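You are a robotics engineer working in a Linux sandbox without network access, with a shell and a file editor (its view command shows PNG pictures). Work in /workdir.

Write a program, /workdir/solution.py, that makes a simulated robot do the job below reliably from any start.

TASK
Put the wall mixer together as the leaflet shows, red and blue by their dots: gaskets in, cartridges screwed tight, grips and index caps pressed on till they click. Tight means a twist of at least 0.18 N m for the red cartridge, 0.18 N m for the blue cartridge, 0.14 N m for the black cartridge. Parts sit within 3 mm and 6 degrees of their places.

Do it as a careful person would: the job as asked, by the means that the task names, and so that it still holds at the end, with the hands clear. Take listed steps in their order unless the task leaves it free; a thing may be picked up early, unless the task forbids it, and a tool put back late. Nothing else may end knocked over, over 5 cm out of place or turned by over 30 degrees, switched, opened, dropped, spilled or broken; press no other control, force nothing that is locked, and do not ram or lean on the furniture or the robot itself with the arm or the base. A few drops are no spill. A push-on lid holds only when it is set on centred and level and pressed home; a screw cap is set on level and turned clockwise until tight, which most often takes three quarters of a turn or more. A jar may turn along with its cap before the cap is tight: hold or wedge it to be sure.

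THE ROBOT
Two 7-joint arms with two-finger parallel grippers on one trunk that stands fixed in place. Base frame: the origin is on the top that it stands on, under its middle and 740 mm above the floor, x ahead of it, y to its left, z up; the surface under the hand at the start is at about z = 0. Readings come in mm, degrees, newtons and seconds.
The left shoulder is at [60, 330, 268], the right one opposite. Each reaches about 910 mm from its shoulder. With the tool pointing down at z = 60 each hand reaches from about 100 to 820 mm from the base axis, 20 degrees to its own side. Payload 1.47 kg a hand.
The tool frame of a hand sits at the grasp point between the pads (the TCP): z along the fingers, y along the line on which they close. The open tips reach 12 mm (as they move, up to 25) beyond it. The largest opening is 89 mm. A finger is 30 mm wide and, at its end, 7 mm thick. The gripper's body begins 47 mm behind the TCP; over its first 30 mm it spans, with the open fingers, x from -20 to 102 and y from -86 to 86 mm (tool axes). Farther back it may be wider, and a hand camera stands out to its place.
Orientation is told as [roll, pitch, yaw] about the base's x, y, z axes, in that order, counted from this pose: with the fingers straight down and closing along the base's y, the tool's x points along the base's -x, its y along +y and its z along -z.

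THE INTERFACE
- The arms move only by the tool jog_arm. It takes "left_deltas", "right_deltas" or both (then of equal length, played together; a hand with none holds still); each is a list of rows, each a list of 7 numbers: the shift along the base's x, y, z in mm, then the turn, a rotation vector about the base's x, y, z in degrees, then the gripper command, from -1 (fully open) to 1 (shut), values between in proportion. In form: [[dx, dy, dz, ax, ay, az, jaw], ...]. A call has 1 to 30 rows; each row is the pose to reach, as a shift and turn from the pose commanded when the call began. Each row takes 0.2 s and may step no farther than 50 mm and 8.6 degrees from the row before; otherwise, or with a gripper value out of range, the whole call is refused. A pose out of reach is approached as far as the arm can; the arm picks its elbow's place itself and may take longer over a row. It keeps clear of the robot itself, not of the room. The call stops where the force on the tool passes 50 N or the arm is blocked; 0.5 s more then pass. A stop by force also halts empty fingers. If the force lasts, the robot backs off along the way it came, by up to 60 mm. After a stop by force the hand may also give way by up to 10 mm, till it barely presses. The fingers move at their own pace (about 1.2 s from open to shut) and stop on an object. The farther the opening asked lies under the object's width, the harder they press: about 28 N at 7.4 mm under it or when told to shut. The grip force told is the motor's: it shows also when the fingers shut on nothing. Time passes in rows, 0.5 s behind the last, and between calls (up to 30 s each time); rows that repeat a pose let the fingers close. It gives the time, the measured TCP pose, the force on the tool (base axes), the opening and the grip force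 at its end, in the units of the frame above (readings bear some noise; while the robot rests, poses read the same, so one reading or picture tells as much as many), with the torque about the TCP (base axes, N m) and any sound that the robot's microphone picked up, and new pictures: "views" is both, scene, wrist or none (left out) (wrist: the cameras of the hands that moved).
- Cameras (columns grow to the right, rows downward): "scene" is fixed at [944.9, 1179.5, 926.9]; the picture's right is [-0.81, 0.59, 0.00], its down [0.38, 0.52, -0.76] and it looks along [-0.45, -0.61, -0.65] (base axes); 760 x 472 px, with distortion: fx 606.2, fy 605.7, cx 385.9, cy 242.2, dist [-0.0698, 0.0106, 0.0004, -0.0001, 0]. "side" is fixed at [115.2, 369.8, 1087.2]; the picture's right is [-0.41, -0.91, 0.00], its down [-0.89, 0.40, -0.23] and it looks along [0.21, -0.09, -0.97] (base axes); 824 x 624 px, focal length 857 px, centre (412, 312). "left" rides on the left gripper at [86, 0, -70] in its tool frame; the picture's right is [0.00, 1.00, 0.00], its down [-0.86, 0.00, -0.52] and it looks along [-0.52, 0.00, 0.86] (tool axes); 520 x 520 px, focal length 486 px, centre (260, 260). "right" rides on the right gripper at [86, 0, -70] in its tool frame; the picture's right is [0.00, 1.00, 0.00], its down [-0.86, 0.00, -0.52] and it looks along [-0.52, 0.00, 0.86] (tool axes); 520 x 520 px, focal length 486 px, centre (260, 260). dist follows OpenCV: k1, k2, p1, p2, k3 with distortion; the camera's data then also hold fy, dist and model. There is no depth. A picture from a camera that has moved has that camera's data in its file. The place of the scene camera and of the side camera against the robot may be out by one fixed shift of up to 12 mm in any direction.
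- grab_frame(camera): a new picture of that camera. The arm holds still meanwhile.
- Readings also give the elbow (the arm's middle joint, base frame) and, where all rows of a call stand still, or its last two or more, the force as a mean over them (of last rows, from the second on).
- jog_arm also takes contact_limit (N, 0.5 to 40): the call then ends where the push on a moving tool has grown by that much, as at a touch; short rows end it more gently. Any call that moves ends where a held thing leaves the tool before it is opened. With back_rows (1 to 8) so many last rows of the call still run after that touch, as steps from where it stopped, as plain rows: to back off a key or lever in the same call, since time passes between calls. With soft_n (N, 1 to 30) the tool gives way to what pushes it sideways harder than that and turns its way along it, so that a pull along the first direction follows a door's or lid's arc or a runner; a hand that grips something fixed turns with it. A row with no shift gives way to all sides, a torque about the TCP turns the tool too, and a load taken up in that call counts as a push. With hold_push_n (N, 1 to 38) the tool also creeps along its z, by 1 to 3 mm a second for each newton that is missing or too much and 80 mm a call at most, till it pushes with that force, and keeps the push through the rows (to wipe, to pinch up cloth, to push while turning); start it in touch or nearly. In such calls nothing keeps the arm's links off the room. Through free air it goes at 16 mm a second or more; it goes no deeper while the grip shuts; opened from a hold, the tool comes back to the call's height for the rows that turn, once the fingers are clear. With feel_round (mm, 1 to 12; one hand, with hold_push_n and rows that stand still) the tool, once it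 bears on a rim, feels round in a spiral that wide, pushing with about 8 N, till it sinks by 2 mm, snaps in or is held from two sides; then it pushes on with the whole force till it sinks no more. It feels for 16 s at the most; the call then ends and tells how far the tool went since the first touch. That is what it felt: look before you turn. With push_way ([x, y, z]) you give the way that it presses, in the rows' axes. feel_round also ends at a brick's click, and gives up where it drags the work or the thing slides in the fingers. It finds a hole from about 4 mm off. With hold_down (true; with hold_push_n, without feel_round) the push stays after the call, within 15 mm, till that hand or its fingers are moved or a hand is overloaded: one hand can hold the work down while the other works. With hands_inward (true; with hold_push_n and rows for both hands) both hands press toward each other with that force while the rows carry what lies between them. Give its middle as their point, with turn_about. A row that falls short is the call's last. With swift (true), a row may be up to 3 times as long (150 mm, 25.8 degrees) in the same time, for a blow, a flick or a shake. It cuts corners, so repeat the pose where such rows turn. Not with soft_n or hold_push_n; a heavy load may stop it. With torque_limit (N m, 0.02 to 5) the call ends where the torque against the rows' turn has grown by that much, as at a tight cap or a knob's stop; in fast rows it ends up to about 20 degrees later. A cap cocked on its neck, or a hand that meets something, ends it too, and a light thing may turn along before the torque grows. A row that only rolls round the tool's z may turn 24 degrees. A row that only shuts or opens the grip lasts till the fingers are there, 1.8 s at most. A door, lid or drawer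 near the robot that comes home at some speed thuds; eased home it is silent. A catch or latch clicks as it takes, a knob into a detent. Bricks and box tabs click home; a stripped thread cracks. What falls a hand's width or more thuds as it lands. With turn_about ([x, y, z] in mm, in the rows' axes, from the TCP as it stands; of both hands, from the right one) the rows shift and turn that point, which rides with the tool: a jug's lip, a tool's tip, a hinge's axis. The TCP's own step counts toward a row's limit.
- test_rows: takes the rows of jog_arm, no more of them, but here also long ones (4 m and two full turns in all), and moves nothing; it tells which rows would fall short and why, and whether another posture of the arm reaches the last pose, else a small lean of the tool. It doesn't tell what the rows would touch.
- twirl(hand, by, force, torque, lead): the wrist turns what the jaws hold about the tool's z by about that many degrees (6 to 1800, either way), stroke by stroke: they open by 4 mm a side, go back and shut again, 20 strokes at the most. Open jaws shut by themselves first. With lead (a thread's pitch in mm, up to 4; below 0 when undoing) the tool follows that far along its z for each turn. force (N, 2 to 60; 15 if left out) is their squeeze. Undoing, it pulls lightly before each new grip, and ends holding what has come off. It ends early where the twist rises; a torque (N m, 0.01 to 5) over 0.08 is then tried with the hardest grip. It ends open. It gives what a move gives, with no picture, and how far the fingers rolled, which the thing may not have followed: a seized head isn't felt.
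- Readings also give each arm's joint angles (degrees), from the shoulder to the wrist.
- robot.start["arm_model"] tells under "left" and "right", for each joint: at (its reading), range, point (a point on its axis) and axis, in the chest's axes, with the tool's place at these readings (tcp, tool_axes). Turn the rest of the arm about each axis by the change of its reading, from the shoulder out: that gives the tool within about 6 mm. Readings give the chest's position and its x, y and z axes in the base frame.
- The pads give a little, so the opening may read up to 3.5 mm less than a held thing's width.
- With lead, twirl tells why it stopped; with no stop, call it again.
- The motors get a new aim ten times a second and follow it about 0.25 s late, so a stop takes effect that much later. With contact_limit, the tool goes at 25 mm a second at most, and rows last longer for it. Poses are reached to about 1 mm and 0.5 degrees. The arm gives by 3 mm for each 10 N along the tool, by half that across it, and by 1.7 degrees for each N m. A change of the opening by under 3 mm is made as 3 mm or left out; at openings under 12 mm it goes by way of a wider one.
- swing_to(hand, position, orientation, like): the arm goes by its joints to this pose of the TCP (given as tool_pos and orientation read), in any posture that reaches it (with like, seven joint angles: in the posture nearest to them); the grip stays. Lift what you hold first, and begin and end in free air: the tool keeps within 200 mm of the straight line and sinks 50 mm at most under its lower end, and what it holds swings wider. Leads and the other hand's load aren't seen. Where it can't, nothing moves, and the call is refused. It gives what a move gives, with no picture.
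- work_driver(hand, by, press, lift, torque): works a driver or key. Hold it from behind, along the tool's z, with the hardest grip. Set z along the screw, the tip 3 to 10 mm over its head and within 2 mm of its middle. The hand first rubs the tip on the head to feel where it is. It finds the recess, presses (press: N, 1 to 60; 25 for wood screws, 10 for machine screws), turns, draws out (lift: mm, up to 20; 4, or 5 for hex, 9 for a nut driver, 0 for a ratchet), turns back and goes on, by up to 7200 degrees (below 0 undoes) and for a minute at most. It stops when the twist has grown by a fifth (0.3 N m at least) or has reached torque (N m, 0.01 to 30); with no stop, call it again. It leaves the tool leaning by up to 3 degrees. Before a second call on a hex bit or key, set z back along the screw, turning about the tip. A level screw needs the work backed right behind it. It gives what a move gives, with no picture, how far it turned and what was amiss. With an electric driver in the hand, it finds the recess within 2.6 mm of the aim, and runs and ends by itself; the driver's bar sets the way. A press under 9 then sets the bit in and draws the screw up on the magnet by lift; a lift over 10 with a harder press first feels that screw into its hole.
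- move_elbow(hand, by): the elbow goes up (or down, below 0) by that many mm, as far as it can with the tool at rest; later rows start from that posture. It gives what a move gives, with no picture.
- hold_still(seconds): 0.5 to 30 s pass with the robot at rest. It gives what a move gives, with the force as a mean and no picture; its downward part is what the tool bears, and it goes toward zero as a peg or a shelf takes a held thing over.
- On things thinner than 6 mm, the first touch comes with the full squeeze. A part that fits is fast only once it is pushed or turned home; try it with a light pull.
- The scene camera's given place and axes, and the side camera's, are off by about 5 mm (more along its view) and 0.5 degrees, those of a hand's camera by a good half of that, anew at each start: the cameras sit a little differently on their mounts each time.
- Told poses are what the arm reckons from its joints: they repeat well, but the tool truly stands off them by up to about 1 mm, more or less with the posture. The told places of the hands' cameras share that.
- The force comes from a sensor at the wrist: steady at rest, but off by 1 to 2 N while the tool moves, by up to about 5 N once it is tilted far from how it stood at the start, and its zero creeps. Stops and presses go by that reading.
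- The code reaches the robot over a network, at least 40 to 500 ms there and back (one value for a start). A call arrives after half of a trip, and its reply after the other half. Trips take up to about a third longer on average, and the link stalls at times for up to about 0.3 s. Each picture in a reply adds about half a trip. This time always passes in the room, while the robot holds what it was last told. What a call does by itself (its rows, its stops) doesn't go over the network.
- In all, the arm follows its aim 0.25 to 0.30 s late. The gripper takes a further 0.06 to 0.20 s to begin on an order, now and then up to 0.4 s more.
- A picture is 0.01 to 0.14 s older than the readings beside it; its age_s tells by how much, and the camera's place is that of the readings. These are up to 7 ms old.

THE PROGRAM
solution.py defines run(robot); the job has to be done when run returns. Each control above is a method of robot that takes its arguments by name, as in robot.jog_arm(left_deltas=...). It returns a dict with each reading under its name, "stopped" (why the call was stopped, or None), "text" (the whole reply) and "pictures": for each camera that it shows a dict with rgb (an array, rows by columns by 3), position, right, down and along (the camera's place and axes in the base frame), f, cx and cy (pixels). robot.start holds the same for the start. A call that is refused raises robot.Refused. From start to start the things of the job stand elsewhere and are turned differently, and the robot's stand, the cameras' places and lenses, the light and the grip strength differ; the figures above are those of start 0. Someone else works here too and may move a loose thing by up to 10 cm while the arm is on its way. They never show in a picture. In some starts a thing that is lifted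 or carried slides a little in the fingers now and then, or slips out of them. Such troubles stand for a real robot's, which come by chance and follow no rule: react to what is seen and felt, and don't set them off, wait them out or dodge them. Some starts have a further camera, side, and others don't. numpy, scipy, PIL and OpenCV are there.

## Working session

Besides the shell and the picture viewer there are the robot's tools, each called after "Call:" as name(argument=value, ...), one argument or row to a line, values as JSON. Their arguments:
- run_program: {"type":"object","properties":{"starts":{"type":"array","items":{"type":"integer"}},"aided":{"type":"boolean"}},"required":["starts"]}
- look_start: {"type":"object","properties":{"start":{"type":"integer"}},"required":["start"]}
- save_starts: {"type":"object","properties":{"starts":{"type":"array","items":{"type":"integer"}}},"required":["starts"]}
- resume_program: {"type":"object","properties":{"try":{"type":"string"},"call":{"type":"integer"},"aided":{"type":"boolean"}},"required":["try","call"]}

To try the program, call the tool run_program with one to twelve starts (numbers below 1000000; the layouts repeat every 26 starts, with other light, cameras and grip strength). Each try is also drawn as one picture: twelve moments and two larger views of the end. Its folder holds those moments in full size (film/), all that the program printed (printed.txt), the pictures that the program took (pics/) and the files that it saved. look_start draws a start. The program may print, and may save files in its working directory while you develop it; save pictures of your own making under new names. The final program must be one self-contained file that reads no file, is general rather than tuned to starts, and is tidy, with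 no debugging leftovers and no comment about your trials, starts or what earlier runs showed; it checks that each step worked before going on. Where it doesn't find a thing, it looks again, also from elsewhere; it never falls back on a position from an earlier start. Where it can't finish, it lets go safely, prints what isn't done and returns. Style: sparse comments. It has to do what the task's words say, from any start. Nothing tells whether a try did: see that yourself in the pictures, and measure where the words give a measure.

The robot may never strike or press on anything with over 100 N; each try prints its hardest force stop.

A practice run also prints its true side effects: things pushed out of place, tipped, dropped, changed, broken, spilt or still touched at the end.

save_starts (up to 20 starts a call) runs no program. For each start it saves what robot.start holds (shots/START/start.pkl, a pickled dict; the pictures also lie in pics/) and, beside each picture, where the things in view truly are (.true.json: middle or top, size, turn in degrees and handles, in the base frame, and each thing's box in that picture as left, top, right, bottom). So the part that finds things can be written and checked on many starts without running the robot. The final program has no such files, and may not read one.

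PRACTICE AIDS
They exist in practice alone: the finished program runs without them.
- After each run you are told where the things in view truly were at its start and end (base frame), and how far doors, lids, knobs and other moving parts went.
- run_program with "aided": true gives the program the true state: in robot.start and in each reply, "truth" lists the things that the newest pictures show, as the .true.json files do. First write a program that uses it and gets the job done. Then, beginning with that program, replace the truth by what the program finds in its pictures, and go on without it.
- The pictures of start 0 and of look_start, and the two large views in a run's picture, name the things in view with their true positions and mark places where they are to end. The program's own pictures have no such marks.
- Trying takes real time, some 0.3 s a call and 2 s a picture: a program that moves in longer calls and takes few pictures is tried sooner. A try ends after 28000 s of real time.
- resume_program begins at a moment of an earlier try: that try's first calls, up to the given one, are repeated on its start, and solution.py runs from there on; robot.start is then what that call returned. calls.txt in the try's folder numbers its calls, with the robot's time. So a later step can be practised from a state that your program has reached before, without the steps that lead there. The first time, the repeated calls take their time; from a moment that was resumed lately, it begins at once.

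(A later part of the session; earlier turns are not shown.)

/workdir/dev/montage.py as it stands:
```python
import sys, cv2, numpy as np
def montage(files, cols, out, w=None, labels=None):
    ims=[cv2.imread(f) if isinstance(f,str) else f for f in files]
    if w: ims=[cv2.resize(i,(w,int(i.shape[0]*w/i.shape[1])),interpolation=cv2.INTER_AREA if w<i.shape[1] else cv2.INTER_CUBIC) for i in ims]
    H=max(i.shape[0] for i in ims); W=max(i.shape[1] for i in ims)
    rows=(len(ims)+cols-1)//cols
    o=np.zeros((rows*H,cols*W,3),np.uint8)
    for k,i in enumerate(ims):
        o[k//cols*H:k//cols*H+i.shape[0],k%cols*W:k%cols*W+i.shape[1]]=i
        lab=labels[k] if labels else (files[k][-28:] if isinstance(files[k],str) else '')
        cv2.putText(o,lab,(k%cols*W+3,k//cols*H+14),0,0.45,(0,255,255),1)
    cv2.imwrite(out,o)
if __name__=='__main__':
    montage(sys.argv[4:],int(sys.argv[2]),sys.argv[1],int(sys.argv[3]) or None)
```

View /workdir/tmp/m.png

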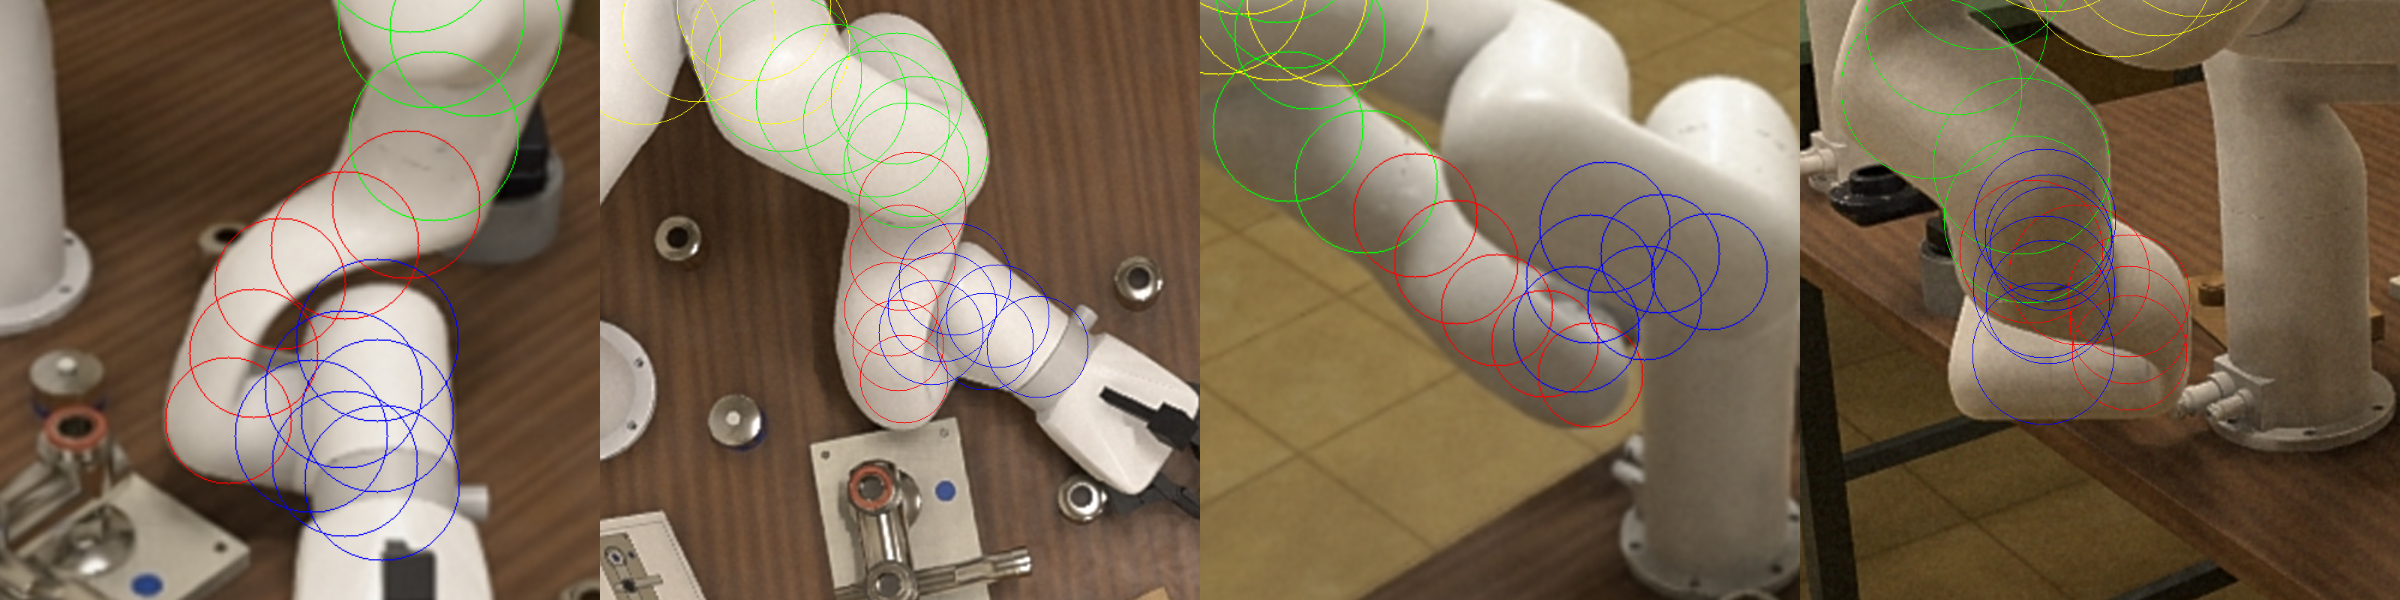

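View /workdir/runs/055_start2654/film.png

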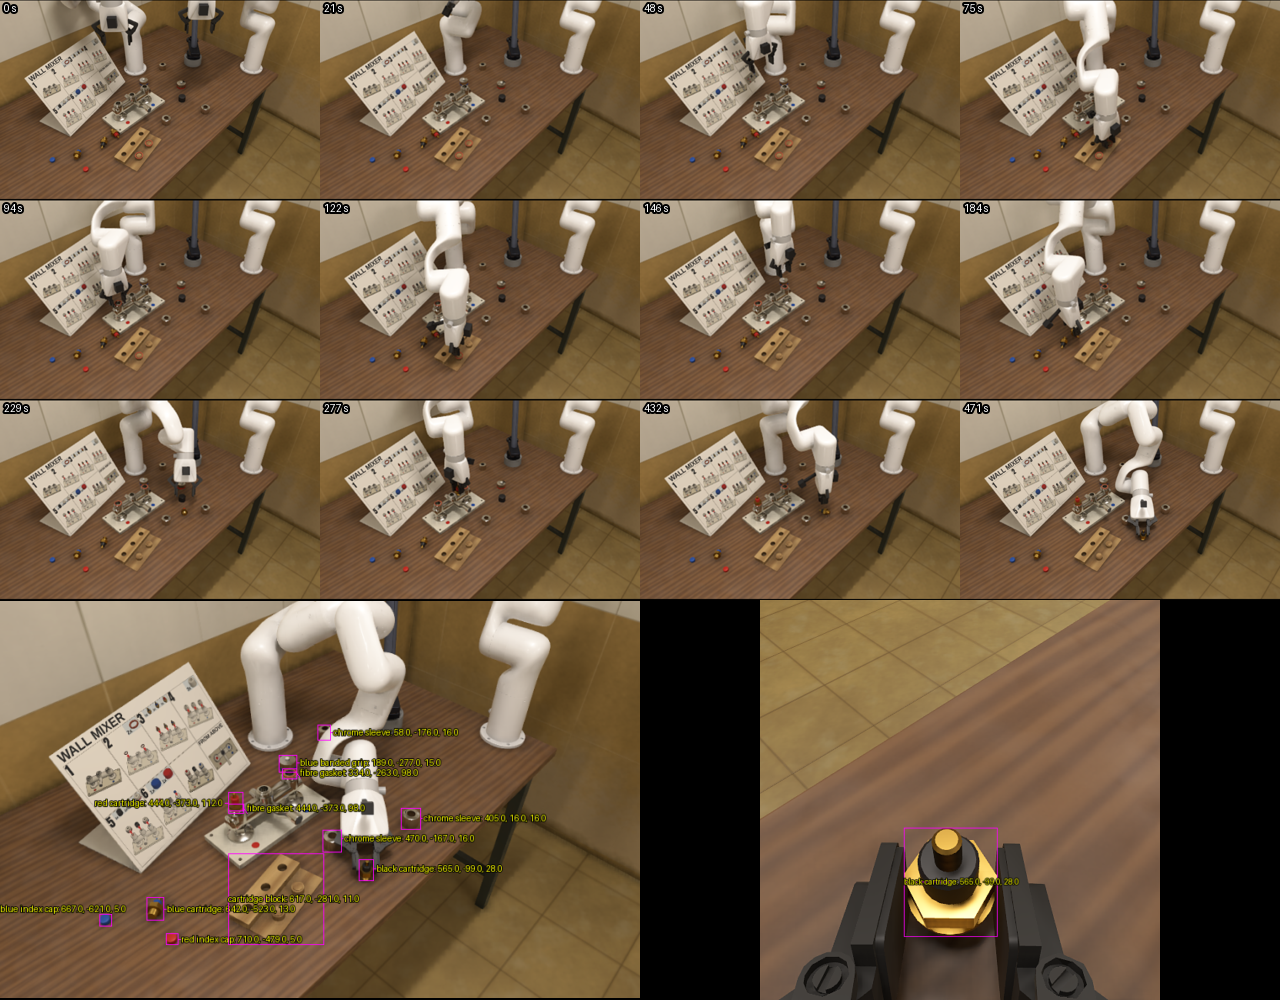

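```bash
cd /workdir && wc -l src/*.py && cat src/a_head.py src/b_arm.py src/c_space.py
```

```text
    90 src/a_head.py
   101 src/b_arm.py
    50 src/c_space.py
   299 src/d_motion.py
   167 src/e_picture.py
    96 src/f_mixer.py
   259 src/f_parts.py
    61 src/f_things.py
    40 src/g_look.py
   222 src/h_table.py
   331 src/i_handle.py
   232 src/j_job.py
  1948 total
"""Assembles the wall mixer: gaskets, cartridges, sleeves, grips and index caps."""
import collections
import contextlib
import copy
import functools
import heapq
import itertools
import math

import cv2
import numpy as np
from scipy.ndimage import maximum_filter
from scipy.optimize import least_squares
from scipy.spatial.transform import Rotation

X, Y, Z = np.eye(3)
DOWN = np.diag([-1.0, 1.0, -1.0])
HANDS = ("left", "right")
OPEN = 89.0


class Failed(Exception):
    """A step did not work out, but may be tried again."""


class Slipped(Failed):
    def __init__(self):
        super().__init__("the part slipped out of the fingers")


class Caught(Failed):
    """A part does not come off its place."""


class Lost(Exception):
    """The job cannot go on."""


# Geometry

def norm(v):
    return np.linalg.norm(v, axis=-1)


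def unit(v):
    return v / np.maximum(norm(v), 1e-9)[..., None]


def turn(axis, degrees):
    return Rotation.from_rotvec(np.multiply.outer(degrees, axis), degrees=True).as_matrix()


def rotvec(R):
    return Rotation.from_matrix(R).as_rotvec(degrees=True)


def heading(v):
    return np.degrees(np.arctan2(v[..., 1], v[..., 0]))


def wrap(degrees, period=360.0):
    return (degrees + period / 2) % period - period / 2


def at_height(p, z):
    return np.array([p[0], p[1], z], float)


def pointing(yaw, tilt=0.0):
    """Tool axes with the camera looking towards yaw; a positive tilt lifts the camera."""
    return turn(Z, yaw) @ turn(Y, tilt) @ DOWN


def frame_along(axis):
    side = unit(np.cross(axis, X if abs(axis[0]) < 0.8 else Y))
    return np.stack([np.cross(side, axis), side, axis], 1)


def grid(*axes):
    return np.stack(np.meshgrid(*axes, indexing="ij"), -1).reshape(-1, len(axes)).astype(float)


def ring(count):
    return turn(Z, np.arange(count) * 360 / count) @ X


def tip(width):
    """How far the fingertips reach beyond the TCP at this opening."""
    return np.sqrt(55.0 ** 2 - (width / 2 - 9.0) ** 2) - 30.04


# Arms and free space

def beads(a, b, radius, n):
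    return np.c_[np.linspace(a, b, n), np.broadcast_to(radius, n)]


# Balls (x, y, z, radius) round each link of the upright right arm, measured from its shoulder.
LINK_BALLS = [
    np.vstack([beads([0, 0, -225], [0, 0, -60], 49, 5)]),
    np.vstack([beads([0, 0, 0], [0, 40, 0], 51, 2)]),
    np.vstack([beads([0, 72, 0], [0, 72, 120], 49, 4), beads([0, 0, 135], [0, 0, 190], 48, 2), [[0, 36, 130, 47]]]),
    np.vstack([beads([10, 0, 235], [52, 0, 293], 47, 3), [[52, -40, 293, 47]]]),
    np.vstack([beads([52, -66, 293], [-22, -60, 380], 46, 4), beads([-25, 0, 390], [-25, 0, 450], 45, 2)]),
    np.vstack([beads([-25, 0, 490], [-25, -25, 520], 40, 2), beads([-25, -52, 550], [-25, -52, 635], 36, 3)]),
    np.vstack([beads([-25, 0, 635], [-105, 0, 615], 44, 3), beads([-101, 0, 660], [-101, 0, 700], 41, 2),
               [[-62, 0, 670, 40]]]),
]
BODY_BALLS = np.vstack([
    beads([0, -10, -130], [0, 10, -130], 38, 2), beads([0, -22, -92], [0, 22, -92], 31, 3),
    beads([0, -29, -64], [0, 29, -64], 25, 3), beads([-39, 0, -106], [-39, 0, -94], 21, 2),
    beads([45, 0, -113], [65, 0, -101], 10, 2), beads([0, 48, -162], [0, -48, -162], 13, 2),
    [[87, 0, -85, 21], [0, 0, -160, 39]]])


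def finger_balls(width):
    y, z = width / 2, tip(width)
    finger = np.vstack([
        beads([-11.5, y + 3.5, z - 3.5], [11.5, y + 3.5, z - 3.5], 3.6, 4),
        beads([-10, y + 5, z - 15], [10, y + 5, z - 15], [5, 8, 5], 3),
        beads([-10, y + 5, z - 28], [10, y + 5, z - 28], [5, 8, 5], 3),
        [[0, y + 9, z - 44, 14], [0, y + 23, z - 57, 11], [0, 1.34 * y + 34, 1.65 * z - 89, 11]]])
    return np.vstack([finger, finger * [1, -1, 1, 1]])


def hand_balls(width):
    """Balls round the gripper, in the tool frame."""
    return np.vstack([BODY_BALLS, finger_balls(width)])


class Arm:
    """Kinematics of one arm, worked out for many postures at a time."""

    def __init__(self, model, chest, chest_axes):
        self.points = np.array(model["point"]) @ chest_axes + chest
        self.axes = unit(np.array(model["axis"]) @ chest_axes)
        self.low, self.high = np.array(model["range"]).T
        self.shoulder = self.points[0].copy()
        self.tcp = np.array(model["tcp"]) @ chest_axes + chest
        self.tool_axes = (np.array(model["tool_axes"]) @ chest_axes).T
        for i, angle in enumerate(model["at"]):
            R, p = turn(self.axes[i], -angle), self.points[i]
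            self.points[i + 1:] = (self.points[i + 1:] - p) @ R.T + p
            self.axes[i + 1:] = self.axes[i + 1:] @ R.T
            self.tcp, self.tool_axes = R @ (self.tcp - p) + p, R @ self.tool_axes
        self.sense = np.sign(self.axes[0, 2])

    def links(self, Q):
        R, t = np.tile(np.eye(3), (len(Q), 1, 1)), np.zeros((len(Q), 3))
        frames = [(R, t)]
        for q, axis, point in zip(np.radians(Q).T[..., None, None], self.axes, self.points):
            K = np.cross(np.eye(3), axis)
            turned = R @ (np.eye(3) + np.sin(q) * K + (1 - np.cos(q)) * (K @ K))
            R, t = turned, t + (R - turned) @ point
            frames.append((R, t))
        return frames

    def tool(self, frames):
        R, t = frames[-1]
        return R @ self.tcp + t, R @ self.tool_axes

    def solve(self, P, R, Q, rounds=25):
        """Postures near Q that put the tool at P, R, and which of them get there."""
        Q = np.array(Q, float)
        for _ in range(rounds):
            frames = self.links(Q)
            p, r = self.tool(frames)
            miss = np.c_[(P - p) / 300, np.radians(rotvec(R @ r.transpose(0, 2, 1)))]
            if norm(miss).max() < 1e-3:
                break
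            axes = np.stack([f[0] @ a for f, a in zip(frames, self.axes)], 1)
            points = np.stack([f[0] @ c + f[1] for f, c in zip(frames, self.points)], 1)
            J = np.concatenate([np.cross(axes, p[:, None] - points) / 300, axes], 2)
            eased = J * np.clip(np.minimum(Q - self.low, self.high - Q) / 25 - 0.22, 0.02, 1)[..., None]
            step = eased @ np.linalg.solve(J.transpose(0, 2, 1) @ eased + 1e-3 * np.eye(6), miss[..., None])
            step = np.degrees(step[..., 0])
            step /= np.maximum(1, np.abs(step).max(1, keepdims=True) / 20)
            Q = np.clip(Q + step, self.low + 6, self.high - 6)
        return Q, norm(miss) < 4e-3

    def balls(self, Q, hand):
        """Centres, radii and link numbers of the balls round the arm; the hand counts as link 7."""
        frames = self.links(Q)
        p, r = self.tool(frames)
        centres = [(b[:, :3] * [1, self.sense, 1] + self.shoulder) @ R.transpose(0, 2, 1) + t[:, None]
                   for b, (R, t) in zip(LINK_BALLS, frames)]
        centres.append(hand[:, :3] @ r.transpose(0, 2, 1) + p[:, None])
        groups = LINK_BALLS + [hand]
        return (np.concatenate(centres, 1), np.concatenate([b[:, 3] for b in groups]),
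                np.repeat(np.arange(8), [len(b) for b in groups]))


def box(centre, R, size, margin):
    return np.asarray(centre, float), R, np.asarray(size) / 2, 0.0, margin


def cylinder(foot, axis, radius, height, margin):
    return foot + axis * height / 2, frame_along(axis), Z * height / 2, radius, margin


def distance_to(solid, points):
    centre, R, half, radius, margin = solid
    q = np.abs((points - centre) @ R) - half
    side = np.hypot(np.maximum(q[..., 0], 0), np.maximum(q[..., 1], 0)) - radius
    inside = np.minimum(np.maximum(side, q[..., 2]), 0)
    return np.hypot(np.maximum(side, 0), np.maximum(q[..., 2], 0)) + inside - margin


class Space:
    """What the arms keep clear of: solids by name, a floor and a fence along the table's edges."""

    def __init__(self, arms):
        self.solids = {"pole": [box([-55, 0, 60], np.eye(3), [215, 96, 120], 8),
                                cylinder(np.array([-15.0, 0, 90]), unit(Z - X / 4), 40, 900, 15)],
                       "feet": [cylinder(at_height(arm.shoulder, 0), Z, 64, 11, 2) for arm in arms],
                       "guards": [box(at_height(arm.shoulder + 13 * X, 64), np.eye(3), np.zeros(3), 75)
                                  for arm in arms]}
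        self.floor = 0.0
        self.fence = np.zeros((0, 3)), np.zeros(0)

    def but(self, skip):
        return [solid for thing, solids in self.solids.items() if thing not in skip for solid in solids]

    def distance(self, points, skip=()):
        """Distance to the nearest solid."""
        flat = points.reshape(-1, 3)
        low, high = flat.min(0, initial=9999), flat.max(0, initial=-9999)
        nearest = np.full(len(flat), 200.0)
        for solid in self.but(skip):
            extent = norm(solid[2]) + solid[3] + 80
            if norm(np.clip(solid[0], low, high) - solid[0]) < extent:
                near = np.flatnonzero(flat[:, 2] < solid[0][2] + extent)
                nearest[near] = np.minimum(nearest[near], distance_to(solid, flat[near]))
        return nearest.reshape(points.shape[:-1])

    def gaps(self, centres, radii, skip=()):
        """Free room round each ball."""
        normals, offsets = self.fence
        fence = (offsets - centres @ normals.T).min(-1, initial=200.0)
        return np.minimum(np.minimum(self.distance(centres, skip), fence), centres[..., 2] - self.floor) - radii
```

```bash
cd /workdir && cat src/d_motion.py && cat dev/t_contact.py
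```

```text
# Motion

Stance = collections.namedtuple("Stance", "hand q p R index cost")
# Starting postures for the search: elbow up, with the wrist plain, sideways or folded over.
SEEDS = np.array([[0, 15, 0, 120, 0, 45, 0], [90, -40, -70, 160, -80, 35, 20], [-90, -40, 70, 160, 80, 35, -20],
                  [-70, -20, 55, 150, -155, -40, 165], [70, -20, -55, 150, 155, -40, -165]], float)


def opposite(hand):
    return HANDS[hand == HANDS[0]]


def padded(shape, by):
    return shape + [0, 0, 0, by]


def ball_gap(a, a_radii, b, b_radii):
    squares = (a * a).sum(-1)[:, :, None] + (b * b).sum(-1)[:, None] - 2 * a @ b.transpose(0, 2, 1)
    return (np.sqrt(np.maximum(squares, 0)) - a_radii[:, None] - b_radii).min((1, 2))


def strain(arm, Q):
    """How awkward each posture is."""
    limits = np.maximum(25 - np.minimum(Q - arm.low, arm.high - Q), 0).sum(1)
    return (0.4 * limits + 0.1 * np.abs(Q[:, 2]) + 0.05 * np.abs(Q[:, 4]) + 0.5 * np.maximum(12 - np.abs(Q[:, 5]), 0)
            + 0.5 * np.maximum(50 - Q[:, 3], 0))


def shortest_way(start, goal, nodes, free):
    """The nodes that lead to the goal in few and short legs; a leg is tested only when its turn comes."""
    queue, left = [(0, 0, (start,))], {start, goal, *nodes}
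    while queue:
        _, cost, way = heapq.heappop(queue)
        if way[-1] in left and (len(way) == 1 or free(*way[-2:])):
            if way[-1] == goal:
                return way[1:] or way
            left.remove(way[-1])
            for node in left:
                farther = cost + 150 + math.dist(way[-1], node)
                heapq.heappush(queue, (farther + 150 * (node != goal) + math.dist(node, goal), farther, (*way, node)))
    return None


class Rig:
    """The robot with its newest readings and commanded poses; plans and makes moves."""

    def __init__(self, robot):
        self.robot, self.now = robot, dict(robot.start)
        chest = np.array(self.now["chest position"]), np.array(self.now["chest axes"])
        self.arms = {hand: Arm(self.now["arm_model"][hand], *chest) for hand in HANDS}
        self.space = Space(self.arms.values())
        self.aim = {hand: self.pose(hand) for hand in HANDS}
        self.opening = {hand: self.width(hand) for hand in HANDS}
        self.load = {hand: np.zeros((0, 4)) for hand in HANDS}
        self.trail = {hand: [] for hand in HANDS}
        self.rest, self.clicks = {}, 0

    def pose(self, hand):
        R = Rotation.from_euler("xyz", self.now[hand + "_orientation"], degrees=True).as_matrix()
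        return np.array(self.now[hand + "_tool_pos"], float), R @ DOWN

    def joints(self, hand):
        return np.array(self.now[hand + "_joint angles"], float)

    def width(self, hand):
        return self.now[hand + "_grip_width"]

    def squeeze(self, hand):
        return self.now[hand + "_gripper_force"]

    def shape(self, hand):
        return np.vstack([hand_balls(self.width(hand)), self.load[hand]])

    def call(self, control, **arguments):
        reply = getattr(self.robot, control)(**arguments)
        self.now.update(reply)
        sounds = " ".join(line for line in reply["text"].splitlines() if line.startswith("heard"))
        self.clicks += "snap" in sounds or "click" in sounds
        return reply

    def clearance(self, hand, Q, shape, skip=(), parked=True):
        """Least free room round the arm in each posture; the other arm counts as parked if it can be."""
        centres, radii, link = self.arms[hand].balls(Q, shape)
        moving, outer = link >= 3, np.r_[np.zeros(np.sum(link < 7), bool), shape[:, 2] > -120]
        gaps = self.space.gaps(centres[:, moving], (radii + 12 * (link < 6))[moving], skip).min(1)
        for near, far, slack in ((link >= 6, link <= 3, 28), (link == 7, link == 4, 12), (link == 5, link <= 2, 8),
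                                 (outer, link == 5, 8)):
            gaps = np.minimum(gaps, ball_gap(centres[:, near], radii[near], centres[:, far], radii[far]) - slack)
        other = opposite(hand)
        q = self.rest[other].q if parked and other in self.rest else self.joints(other)
        theirs, sizes, _ = self.arms[other].balls(q[None], self.shape(other))
        return np.minimum(gaps, ball_gap(centres[:, moving], radii[moving], theirs, sizes) - 20)

    def postures(self, hand, P, R, cost, shape, skip=(), ends=(), count=60):
        """Free postures for the best of the tool poses P, R, cheapest first.

        Each of ends holds further places, one for each pose, that a straight move has to reach.
        """
        arm, stages = self.arms[hand], [P, *ends]
        centres = np.concatenate([shape[:, :3] @ R.transpose(0, 2, 1) + p[:, None] for p in stages], 1)
        radii = np.tile(shape[:, 3], len(stages))
        free = self.space.gaps(centres, radii, skip).min(1) > 0
        reach = np.max([norm(p - 247 * R[:, :, 2] - arm.shoulder) for p in stages], 0)
        order = [i for i in np.argsort(cost) if free[i] and reach[i] < 725 and cost[i] < np.inf]
        for first in range(0, len(order), count):
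            index = np.repeat(order[first:first + count], len(SEEDS) + 1)
            Q, good = self.seeds(hand, P[index], R[index]), True
            price = cost[index]
            for k, p in reversed(list(enumerate(stages))):
                before = Q
                Q, reached = arm.solve(p[index], R[index], Q, 40 if k == len(ends) else 12)
                good = good & reached & ((k == len(ends)) | (np.abs(Q - before).max(1) < 50))
                index, Q, price, good = index[good], Q[good], price[good], good[good]
                if not len(Q):
                    break
                gaps = self.clearance(hand, Q, shape, skip)
                good = (gaps > 0) & (Q[:, 3] > 32) & (Q[:, 3] < 173)
                price = price + (strain(arm, Q) + 0.5 * np.maximum(15 - gaps, 0)) / len(stages)
            price = price + (0.25 if len(self.load[hand]) else 0.04) * np.abs(Q - self.joints(hand)).max(1)
            for j in np.argsort(price):
                if good[j]:
                    yield Stance(hand, Q[j], P[index[j]], R[index[j]], index[j], price[j])

    def seeds(self, hand, P, R):
        arm, Q = self.arms[hand], np.resize(np.vstack([np.zeros(7), SEEDS]), (len(P), 7))
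        bearing = heading(P - 247 * R[:, :, 2] - arm.shoulder)
        Q[:, 0] += bearing
        Q[:, 6] = wrap(Q[:, 6] + bearing - heading(R[:, :, 1]) - 90)
        Q[:, 0::2] *= arm.sense
        Q[::len(SEEDS) + 1] = self.joints(hand)
        return np.clip(Q, arm.low + 6, arm.high - 6)

    def passable(self, hand, a, b, skip):
        arm = self.arms[hand]
        Q = np.linspace(a, b, int(np.abs(b - a).max() / 2.5) + 3)
        p, _ = arm.tool(arm.links(Q))
        gaps = self.clearance(hand, Q, self.shape(hand), skip, parked=False)
        need = np.minimum(0.12 * np.minimum(norm(p - p[0]), norm(p - p[-1])), 15)
        return bool((gaps >= need + np.linspace(min(gaps[0], 0), 0, len(Q)) - 1).all())

    def above(self, hand, q):
        """Postures that lead from q into the open."""
        arm = self.arms[hand]
        (p,), (R,) = arm.tool(arm.links(q[None]))
        out = at_height(p - arm.shoulder, 0)
        inward = unit(out) * (np.clip(norm(out), 300, 520) - norm(out))
        P = np.array([p + 90 * Z + inward / 3, at_height(p + inward, max(p[2], 370))])
        Q, good = arm.solve(P, R, np.tile(q, (2, 1)))
        return list(Q[good])

    def route(self, hand, goal, skip):
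        """Postures to pass through on a free way to the goal, if need be back the way the arm came."""
        start, arm = self.joints(hand), self.arms[hand]
        middle = (start + goal) / 2
        tucked = [np.r_[j1, j2, 0, j4, middle[4], j6, middle[6]] for j1 in (middle[0], start[0], goal[0])
                  for j2, j4, j6 in ((-20, 105, 90), (-10, 75, 60), (10, 80, 90))]
        usual = self.above(hand, start) + self.above(hand, goal) + list(np.clip(tucked, arm.low + 6, arm.high - 6))
        raised = [np.r_[j1, j2, 0, j4, q[4:]] for j1 in (start[0], goal[0]) for q in (start, goal)
                  for j2, j4 in ((-70, 150), (-60, 110), (-25, 110))]
        free = functools.cache(lambda a, b: self.passable(hand, np.array(a), np.array(b), skip))
        for nodes in (np.array(usual), np.array(usual + raised + self.trail[hand][-12:])):
            nodes = nodes[self.clearance(hand, nodes, self.shape(hand), skip, False) > 5]
            way = shortest_way(tuple(start), tuple(goal), map(tuple, nodes), free)
            if way:
                return list(np.array(way))
        return None

    def travel(self, stance, skip=()):
        way = self.route(stance.hand, stance.q, skip)
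        return (way is not None and all(self.swing(stance.hand, q) for q in way[:-1])
                and self.swing(stance.hand, way[-1], (stance.p, stance.R)))

    def go_first(self, stances, skip=()):
        """Takes a hand to the first stance that it can get to, once the other arm has made room."""
        for stance in itertools.islice(stances, 6):
            self.park(opposite(stance.hand))
            if self.travel(stance, skip):
                return stance
        return None

    def low_path(self, stance):
        """Tool poses in short steps that lead to the stance, no higher than the things on the way call for."""
        (p, R), shape = self.aim[stance.hand], self.shape(stance.hand)
        spin, lifts = rotvec(stance.R @ R.T), np.arange(0, 240, 6)
        share = np.linspace(0, 1, int(max(norm(stance.p - p) / 10, norm(spin) / 6)) + 2)
        P = np.linspace(*(at_height(end, min(p[2], stance.p[2])) for end in (p, stance.p)), len(share))
        centres = shape[:, :3] @ (turn(spin, share) @ R).transpose(0, 2, 1) + P[:, None]
        blocked = self.space.gaps(centres[:, None] + lifts[:, None, None] * Z, shape[:, 3]).min(2) < 8
        need = maximum_filter(((lifts + 6) * blocked).max(1), 3)
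        P = np.vstack([p, P + need[:, None] * Z, stance.p])
        P[:, 2] = np.minimum(np.maximum.accumulate(P[:, 2]), np.maximum.accumulate(P[::-1, 2])[::-1])
        path = np.c_[P, np.r_[0, share, 1]]
        rows = np.r_[0, np.cumsum(np.maximum(norm(np.diff(P, axis=0)) / 15, np.diff(path[:, 3]) * norm(spin) / 6))]
        path = np.array([np.interp(np.linspace(0, rows[-1], int(rows[-1]) + 2)[1:], rows, column) for column in path.T])
        return path[:3].T, turn(spin, path[3]) @ R

    def glide(self, stance):
        """Goes slowly along the low path if the arm can follow it; tells whether it got there."""
        hand, (P, R) = stance.hand, self.low_path(stance)
        Q = [self.joints(hand)]
        for pose in zip(P, R):
            (q,), (reached,) = self.arms[hand].solve(*pose, [Q[-1]], 8)
            if not reached or np.abs(q - Q[-1]).max() > 20:
                return False
            Q.append(q)
        gaps = self.clearance(hand, np.array(Q), self.shape(hand), parked=False)
        if np.abs(Q[-1] - stance.q).max() > 70 or gaps.min() < min(gaps[0], gaps[-1], 0) - 1:
            return False
        for first in range(0, len(P), 30):
            self.follow(hand, P[first:first + 30], R[first:first + 30])
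            if norm(self.pose(hand)[0] - P[:first + 30][-1]) > 3:
                return False
        return True

    def carry_to(self, stances):
        low, high = itertools.tee(itertools.islice(stances, 10))
        return next(filter(self.glide, low), None) or self.go_first(high)

    def park(self, hand):
        rest = self.rest.get(hand)
        if rest and np.abs(self.joints(hand) - rest.q).max() > 3 and self.travel(rest):
            self.rest[hand] = rest._replace(q=self.joints(hand))

    def choose_rest(self, hand, busy):
        """Picks a folded stance for this arm that keeps it far from the busy points."""
        arm, options = self.arms[hand], grid(np.arange(-120, 121, 20), [200, 300], [460, 560])
        P = turn(Z, options[:, 0]) @ X * options[:, 1:2] + at_height(arm.shoulder, 0) + options[:, 2:] * Z
        stances = self.postures(hand, P, pointing(options[:, 0] + 180), np.zeros(len(P)), padded(hand_balls(OPEN), 30))

        def nuisance(stance):
            (centres,), _, link = arm.balls(stance.q[None], BODY_BALLS)
            return stance.cost - 0.2 * norm(centres[link >= 3, None] - busy).min()

        self.rest.pop(hand, None)
        for stance in sorted(stances, key=nuisance)[:8]:
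            if self.route(hand, stance.q, ()):
                self.rest[hand] = stance
                break

    def fence_in(self, points, mixer=None):
        """Keeps the arms over the table, since walls may stand round it; the side before the spout is open."""
        yaws = np.arange(0, 90, 0.5) if mixer is None else mixer.yaw + np.arange(-15, 15, 0.5)
        R = min(turn(Z, yaws), key=lambda r: np.prod(np.ptp(points @ r, axis=0)[:2]))
        normals = np.array([Y, X, -X, -Y])[:4 if mixer is None else 3] @ R.T
        shoulders = np.array([arm.shoulder for arm in self.arms.values()])
        self.space.fence = normals, np.maximum((points @ normals.T).max(0) - 25, (shoulders @ normals.T).max(0) + 200)

    def swing(self, hand, q, pose=None, splits=5):
        """Goes to this posture, in legs short enough for the joints to move evenly; tells whether it got there."""
        arm = self.arms[hand]
        Q = np.linspace(self.joints(hand), q, 21)
        P, axes = arm.tool(arm.links(Q))
        p, R = pose or (P[-1], axes[-1])
        bow, sag = norm(P - np.linspace(P[0], p, len(P))).max(), min(P[0, 2], p[2]) - P[:, 2].min()
        if not splits or (bow < 170 and sag < 35):
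            orientation = Rotation.from_matrix(R @ DOWN).as_euler("xyz", degrees=True).tolist()
            try:
                reply = self.call("swing_to", hand=hand, position=p.tolist(), orientation=orientation, like=q.tolist())
            except self.robot.Refused:
                if not splits or np.abs(q - Q[0]).max() < 12:
                    return False
            else:
                self.trail[hand].append(q)
                self.arrive(hand, reply, p, R)
                if reply["stopped"]:
                    raise Failed(reply["stopped"])
                return True
        return self.swing(hand, Q[10], None, splits - 1) and self.swing(hand, q, pose, splits - 1)

    def arrive(self, hand, reply, p, R):
        here = self.pose(hand)
        self.aim[hand] = here if reply["stopped"] or norm(here[0] - p) > 2 else (p, R)
        if "left the tool" in (reply["stopped"] or ""):
            raise Slipped()

    def follow(self, hand, P, R, **options):
        p0, R0 = self.aim[hand]
        jaw = np.full(len(P), np.clip(1 - 2 * self.opening[hand] / OPEN, -1, 1))
        reply = self.call("jog_arm", **{hand + "_deltas": np.c_[P - p0, rotvec(R @ R0.T), jaw].tolist()}, **options)
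        self.arrive(hand, reply, P[-1], R[-1])
        return reply

    def jog(self, hand, p=None, R=None, step=40.0, rows=1, **options):
        """Moves the tool along a straight line; tells whether it ended at a touch."""
        p0, R0 = self.aim[hand]
        p, spin = p0 if p is None else p, np.zeros(3) if R is None else rotvec(R @ R0.T)
        rows = int(min(30, max(rows, np.ceil(norm(p - p0) / step), np.ceil(norm(spin) / 7))))
        share = np.arange(1, rows + 1) / rows
        reply = self.follow(hand, p0 + np.outer(share, p - p0), turn(spin, share) @ R0, **options)
        if "on the row's line" in (reply["stopped"] or ""):
            way = unit(p - p0)
            self.aim[hand] = p0 + way * ((self.pose(hand)[0] - p0) @ way), turn(spin, 1) @ R0
        return bool(reply["stopped"])

    def jaws(self, hand, opening):
        self.opening[hand] = opening
        return self.jog(hand)

from lib import *
ims=[]
for run,n in (('055_start2654',2),('056_start2661',9)):
    d=pickle.load(open(f'/workdir/runs/{run}/x_contact.pkl','rb'));T=surveyed(n);rig=T.rig;rig.now.update(d['state'])
    q=rig.joints('right');arm=rig.arms['right']
    (c,),r,link=arm.balls(q[None],hand_balls(30))
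    print(run,'clear',rig.clearance('right',q[None],hand_balls(30),T.parts))
    for name,solids in rig.space.solids.items():
        g=np.min([distance_to(s,c) for s in solids],0)-r;g[link<3]=999;i=g.argmin()
        if g[i]<40: print('  ',getattr(name,'name',name),'gap %.0f'%g[i],'link',link[i],'ball',i-np.sum(link<link[i]),c[i].round())
    g=c[:,2]-r;g[(link<3)|(link==7)]=999;i=g.argmin();print('   floor gap %.0f'%g[i],link[i],i-np.sum(link<link[i]),c[i].round())
    D=norm(c[:,None]-c)-r[:,None]-r
    print('  ',{(a,b):round(D[link==a][:,link==b].min()) for a in range(3,8) for b in range(a-1) if D[link==a][:,link==b].min()<50})
    for cam in ('scene','side'):
        if cam not in d: continue
        p=Picture(d[cam]);z=3;im=cv2.resize(np.ascontiguousarray(d[cam]['rgb'][...,::-1]),None,fx=z,fy=z,interpolation=cv2.INTER_CUBIC)
        for cc,rr,l in zip(c,r,link):
            if l<7 and l>2: cv2.circle(im,tuple(np.int32((p.project(cc)+.5)*z)),int(rr*p.scale(cc)*z),[(0,255,0),(0,0,255),(255,0,0),(0,255,255)][l%4],1)
        m=np.int32(p.project(c[link==5].mean(0))*z);im=cv2.copyMakeBorder(im,400,400,400,400,0)
        h=250 if cam=='scene' else 400
        im=im[max(m[1]+400-h,0):m[1]+400+h,max(m[0]+400-h,0):m[0]+400+h]
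        if im.size and im.shape[0]==im.shape[1]: ims.append(cv2.resize(im,(600,600)))
cv2.imwrite('/workdir/tmp/m.png',np.hstack(ims))
```

```bash
cd /workdir && ./py dev/t_contact.py; ls runs/056_start2661 runs/056_start2661/pics | head -30; cat dev/lib.py; cat dev/e40.py
```

```text
055_start2654 clear [9.26]
   mixer gap 26 link 5 ball 4 [ 301. -179.   83.]
   sleeve gap 7 link 7 ball 7 [ 488. -129.   56.]
   grip gap 30 link 6 ball 0 [ 292. -131.   63.]
   black diverter grip gap 6 link 6 ball 0 [ 292. -131.   63.]
   floor gap 19 6 0 [ 292. -131.   63.]
   {(4, 2): 40, (6, 4): 23}
056_start2661 clear [2.92]
   pole gap 3 link 7 ball 32 [ 14. -63.  27.]
   guards gap 31 link 5 ball 4 [ -68. -336.   82.]
   red cap gap 2 link 7 ball 29 [  8. -72.   7.]
   floor gap 41 6 0 [-112. -309.   85.]
   {(4, 2): 40, (5, 0): 43}
runs/056_start2661:
calls.txt
film
film.png
pics
printed.txt
solution.py
x_contact.pkl

runs/056_start2661/pics:
584_scene.json
584_scene.png
585_side.json
585_side.png
586_left.json
586_left.png
import glob,pickle,sys,time,json,os
from montage import montage
for _f in sorted(glob.glob('/workdir/src/*.py')): exec(compile(open(_f).read(),_f,'exec'))
np.set_printoptions(precision=2,suppress=True,linewidth=170)
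class Fake:
    class Refused(Exception): pass
    def __init__(s,n): s.start=pickle.load(open(f'/workdir/shots/{n}/start.pkl','rb'))
class FakeRig(Rig):
    def __init__(s,state):
        s.now=state
        if not hasattr(FakeRig,'A'): FakeRig.A=Rig(Fake(0)).arms
        s.arms=FakeRig.A;s.space=Space(s.arms.values())
def load(f,mount=None):
    d=pickle.load(open(f,'rb'));data=dict(d['pic']);data['rgb']=cv2.imdecode(d['png'],1)[...,::-1]
    rig=FakeRig(d['state']);p=picture_of(rig,d['camera'],data,d['mount'] if mount is None else mount)
    p.tag,p.truth,p.camera,p.rig,p.file=d['tag'],d['truth'],d['camera'],rig,f;p.bgr=np.ascontiguousarray(data['rgb'][...,::-1]);return p
def tagof(f): return pickle.load(open(f,'rb'))['tag']
def dataset(tags=None,dirs=None):
    C=pickle.load(open('/workdir/tmp/cal.pkl','rb'))
    for d,(mount,m,cam) in C.items():
        if dirs and not any(d.endswith(str(x)) for x in dirs): continue
        for f in sorted(glob.glob('/workdir/'+d+'/x_*.pkl'))[4:]:
            t=tagof(f)
            if tags is None or tags(t):
                p=load(f,mount);p.mixer=Mixer(*m);p.name=d[-2:]+'/'+f[-6:-4];yield p
def part_of(name):
    w=name.split()
    if 'gasket' in name: return Part('gasket')
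    if 'sleeve' in name: return Part('sleeve')
    if name.endswith('cartridge'): return Part('cartridge',w[0])
    if 'banded' in name: return Part('grip',w[0])
    if 'diverter' in name: return Part('diverter grip','black')
    if 'cap' in name: return Part('cap',w[0])
def true_pose(t):
    a=turn(Z,t['yaw'])@turn(Y,t['tilt'])@Z
    return np.array(t['centre'],float),a
def overlay(p,part,s,half=90,zoom=3):
    c=np.int32(p.project(s.centre));im=cv2.copyMakeBorder(p.bgr,half,half,half,half,0)
    c=np.clip(c,0,519);im=im[c[1]:c[1]+2*half,c[0]:c[0]+2*half];im=cv2.resize(np.uint8(np.clip(im*1.4,0,255)),None,fx=zoom,fy=zoom,interpolation=cv2.INTER_CUBIC)
    T=lambda px:tuple(np.int32((px-c+half+.5)*zoom))
    for q in p.project(part.outline(s.centre,s.axis,p)[0]): cv2.circle(im,T(q),1,(0,255,0),-1)
    return im
def table_from(truth,mixer,rig):
    T=Table.__new__(Table);T.rig,T.mixer,T.block,T.parts=rig,mixer,None,[];S=rig.space.solids;S['mixer']=mixer.solids()
    for t in truth:
        pl=Place(*t['centre'][:2],t['yaw'])
        if 'leaflet' in t['name']: S['leaflet']=leaflet_solids(pl)
        elif 'block' in t['name']: T.block=pl;S['block']=block_solids(pl)
        elif 'elbow' in t['name']: S['clutter']=[cylinder(pl.p,Z,65,50,8)]
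        else: p=part_of(t['name']);p.t=t;T.parts.append(p);T.put(p,*true_pose(t))
    return T
RUNS={0:'022_start0',**{n:f'026_start{n}' for n in range(1,9)},**{n:f'027_start{n}' for n in range(9,16)}}
def surveyed(n,run=None):
    """the Table as explore leaves it, from recorded pictures"""
    f=f'/workdir/tmp/survey_{run or n}.pkl'
    rig=Rig(Fake(n%26 if n%26<16 else 0));T=Table(rig,[Part(form, colour if form in ("cartridge", "diverter grip", "cap") else "") for form, colour in STEPS])
    if not os.path.exists(f):
        fs=sorted(glob.glob(f'/workdir/runs/{run or RUNS[n]}/x_*.pkl'))[:22]
        D=[pickle.load(open(x,'rb')) for x in fs];last=next(d for d in D if np.any(d['mount']))
        T.mixer=Mixer(*last['mixer']);S=rig.space.solids;S['mixer']=T.mixer.solids()
        rim=load(fs[0]).without().table_points()
        pics=[load(x,last['mount']) for x,d in zip(fs,D) if d['tag']=='sweep'][:8]
        S['leaflet']=leaflet_solids(find_leaflet(T.cleared(pics),T.mixer));T.take_stock(pics)
        pickle.dump((last['mixer'],rim,S['leaflet'],(*T.block.p[:2],T.block.yaw),T.bare,[(p.centre,p.axis,p.redness) for p in T.parts]),open(f,'wb'))
    m,rim,leaf,block,T.bare,parts=pickle.load(open(f,'rb'));S=rig.space.solids
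    T.mixer=Mixer(*m);T.block=Place(*block);S.update(mixer=T.mixer.solids(),leaflet=leaf,block=block_solids(T.block));rig.fence_in(rim,T.mixer)
    for p,(c,a,r) in zip(T.parts,parts):
        if c is not None: T.put(p,c,a);p.redness=r
    T.share_out(T.mixer.p, T.mixer.at(grid([-450, -225, 0, 225, 450], [-200, 100], [350])))
    return T
def goto(rig,hand,q,width=None):
    (p,),(R,)=rig.arms[hand].tool(rig.arms[hand].links(np.array([q])))
    rig.now.update({hand+'_joint angles':q,hand+'_tool_pos':p,hand+'_orientation':Rotation.from_matrix(R@DOWN).as_euler('xyz',degrees=True)});rig.aim[hand]=p,R
    if width: rig.now[hand+'_grip_width']=width
NAMES={id(FIT):'fit',id(STAND):'stand',id(LAY):'lay',id(FREE):'free',id(MOVE):'move'}
def describe(part,plan):
    pu,s,g=plan
    return f"{s.hand[0]} {NAMES[id(pu)]} p/b {np.degrees(np.arcsin(g.R[2,:2])).round()} tilt {g.tilt} held {((part.centre-g.P)@g.R).round()} w {g.width:.0f}+{g.opening-g.width:.0f} cost {s.cost:.0f} q {s.q.round().astype(int)}"

def run(robot):
    import pickle
    s=robot.start
    print(s['right_joint angles'],s['left_joint angles'],s['right_tool_pos'],s['right_orientation'],s['right_elbow'])
    out={'state':{k:v for k,v in s.items() if k not in('pictures',)}}
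    for c in ('scene','side','left'):
        try: r=robot.grab_frame(camera=c)
        except Exception as e: print(c,e);continue
        out[c]=r['pictures'][c];out[c+'_truth']=r.get('truth')
    pickle.dump(out,open('x_contact.pkl','wb'))
```

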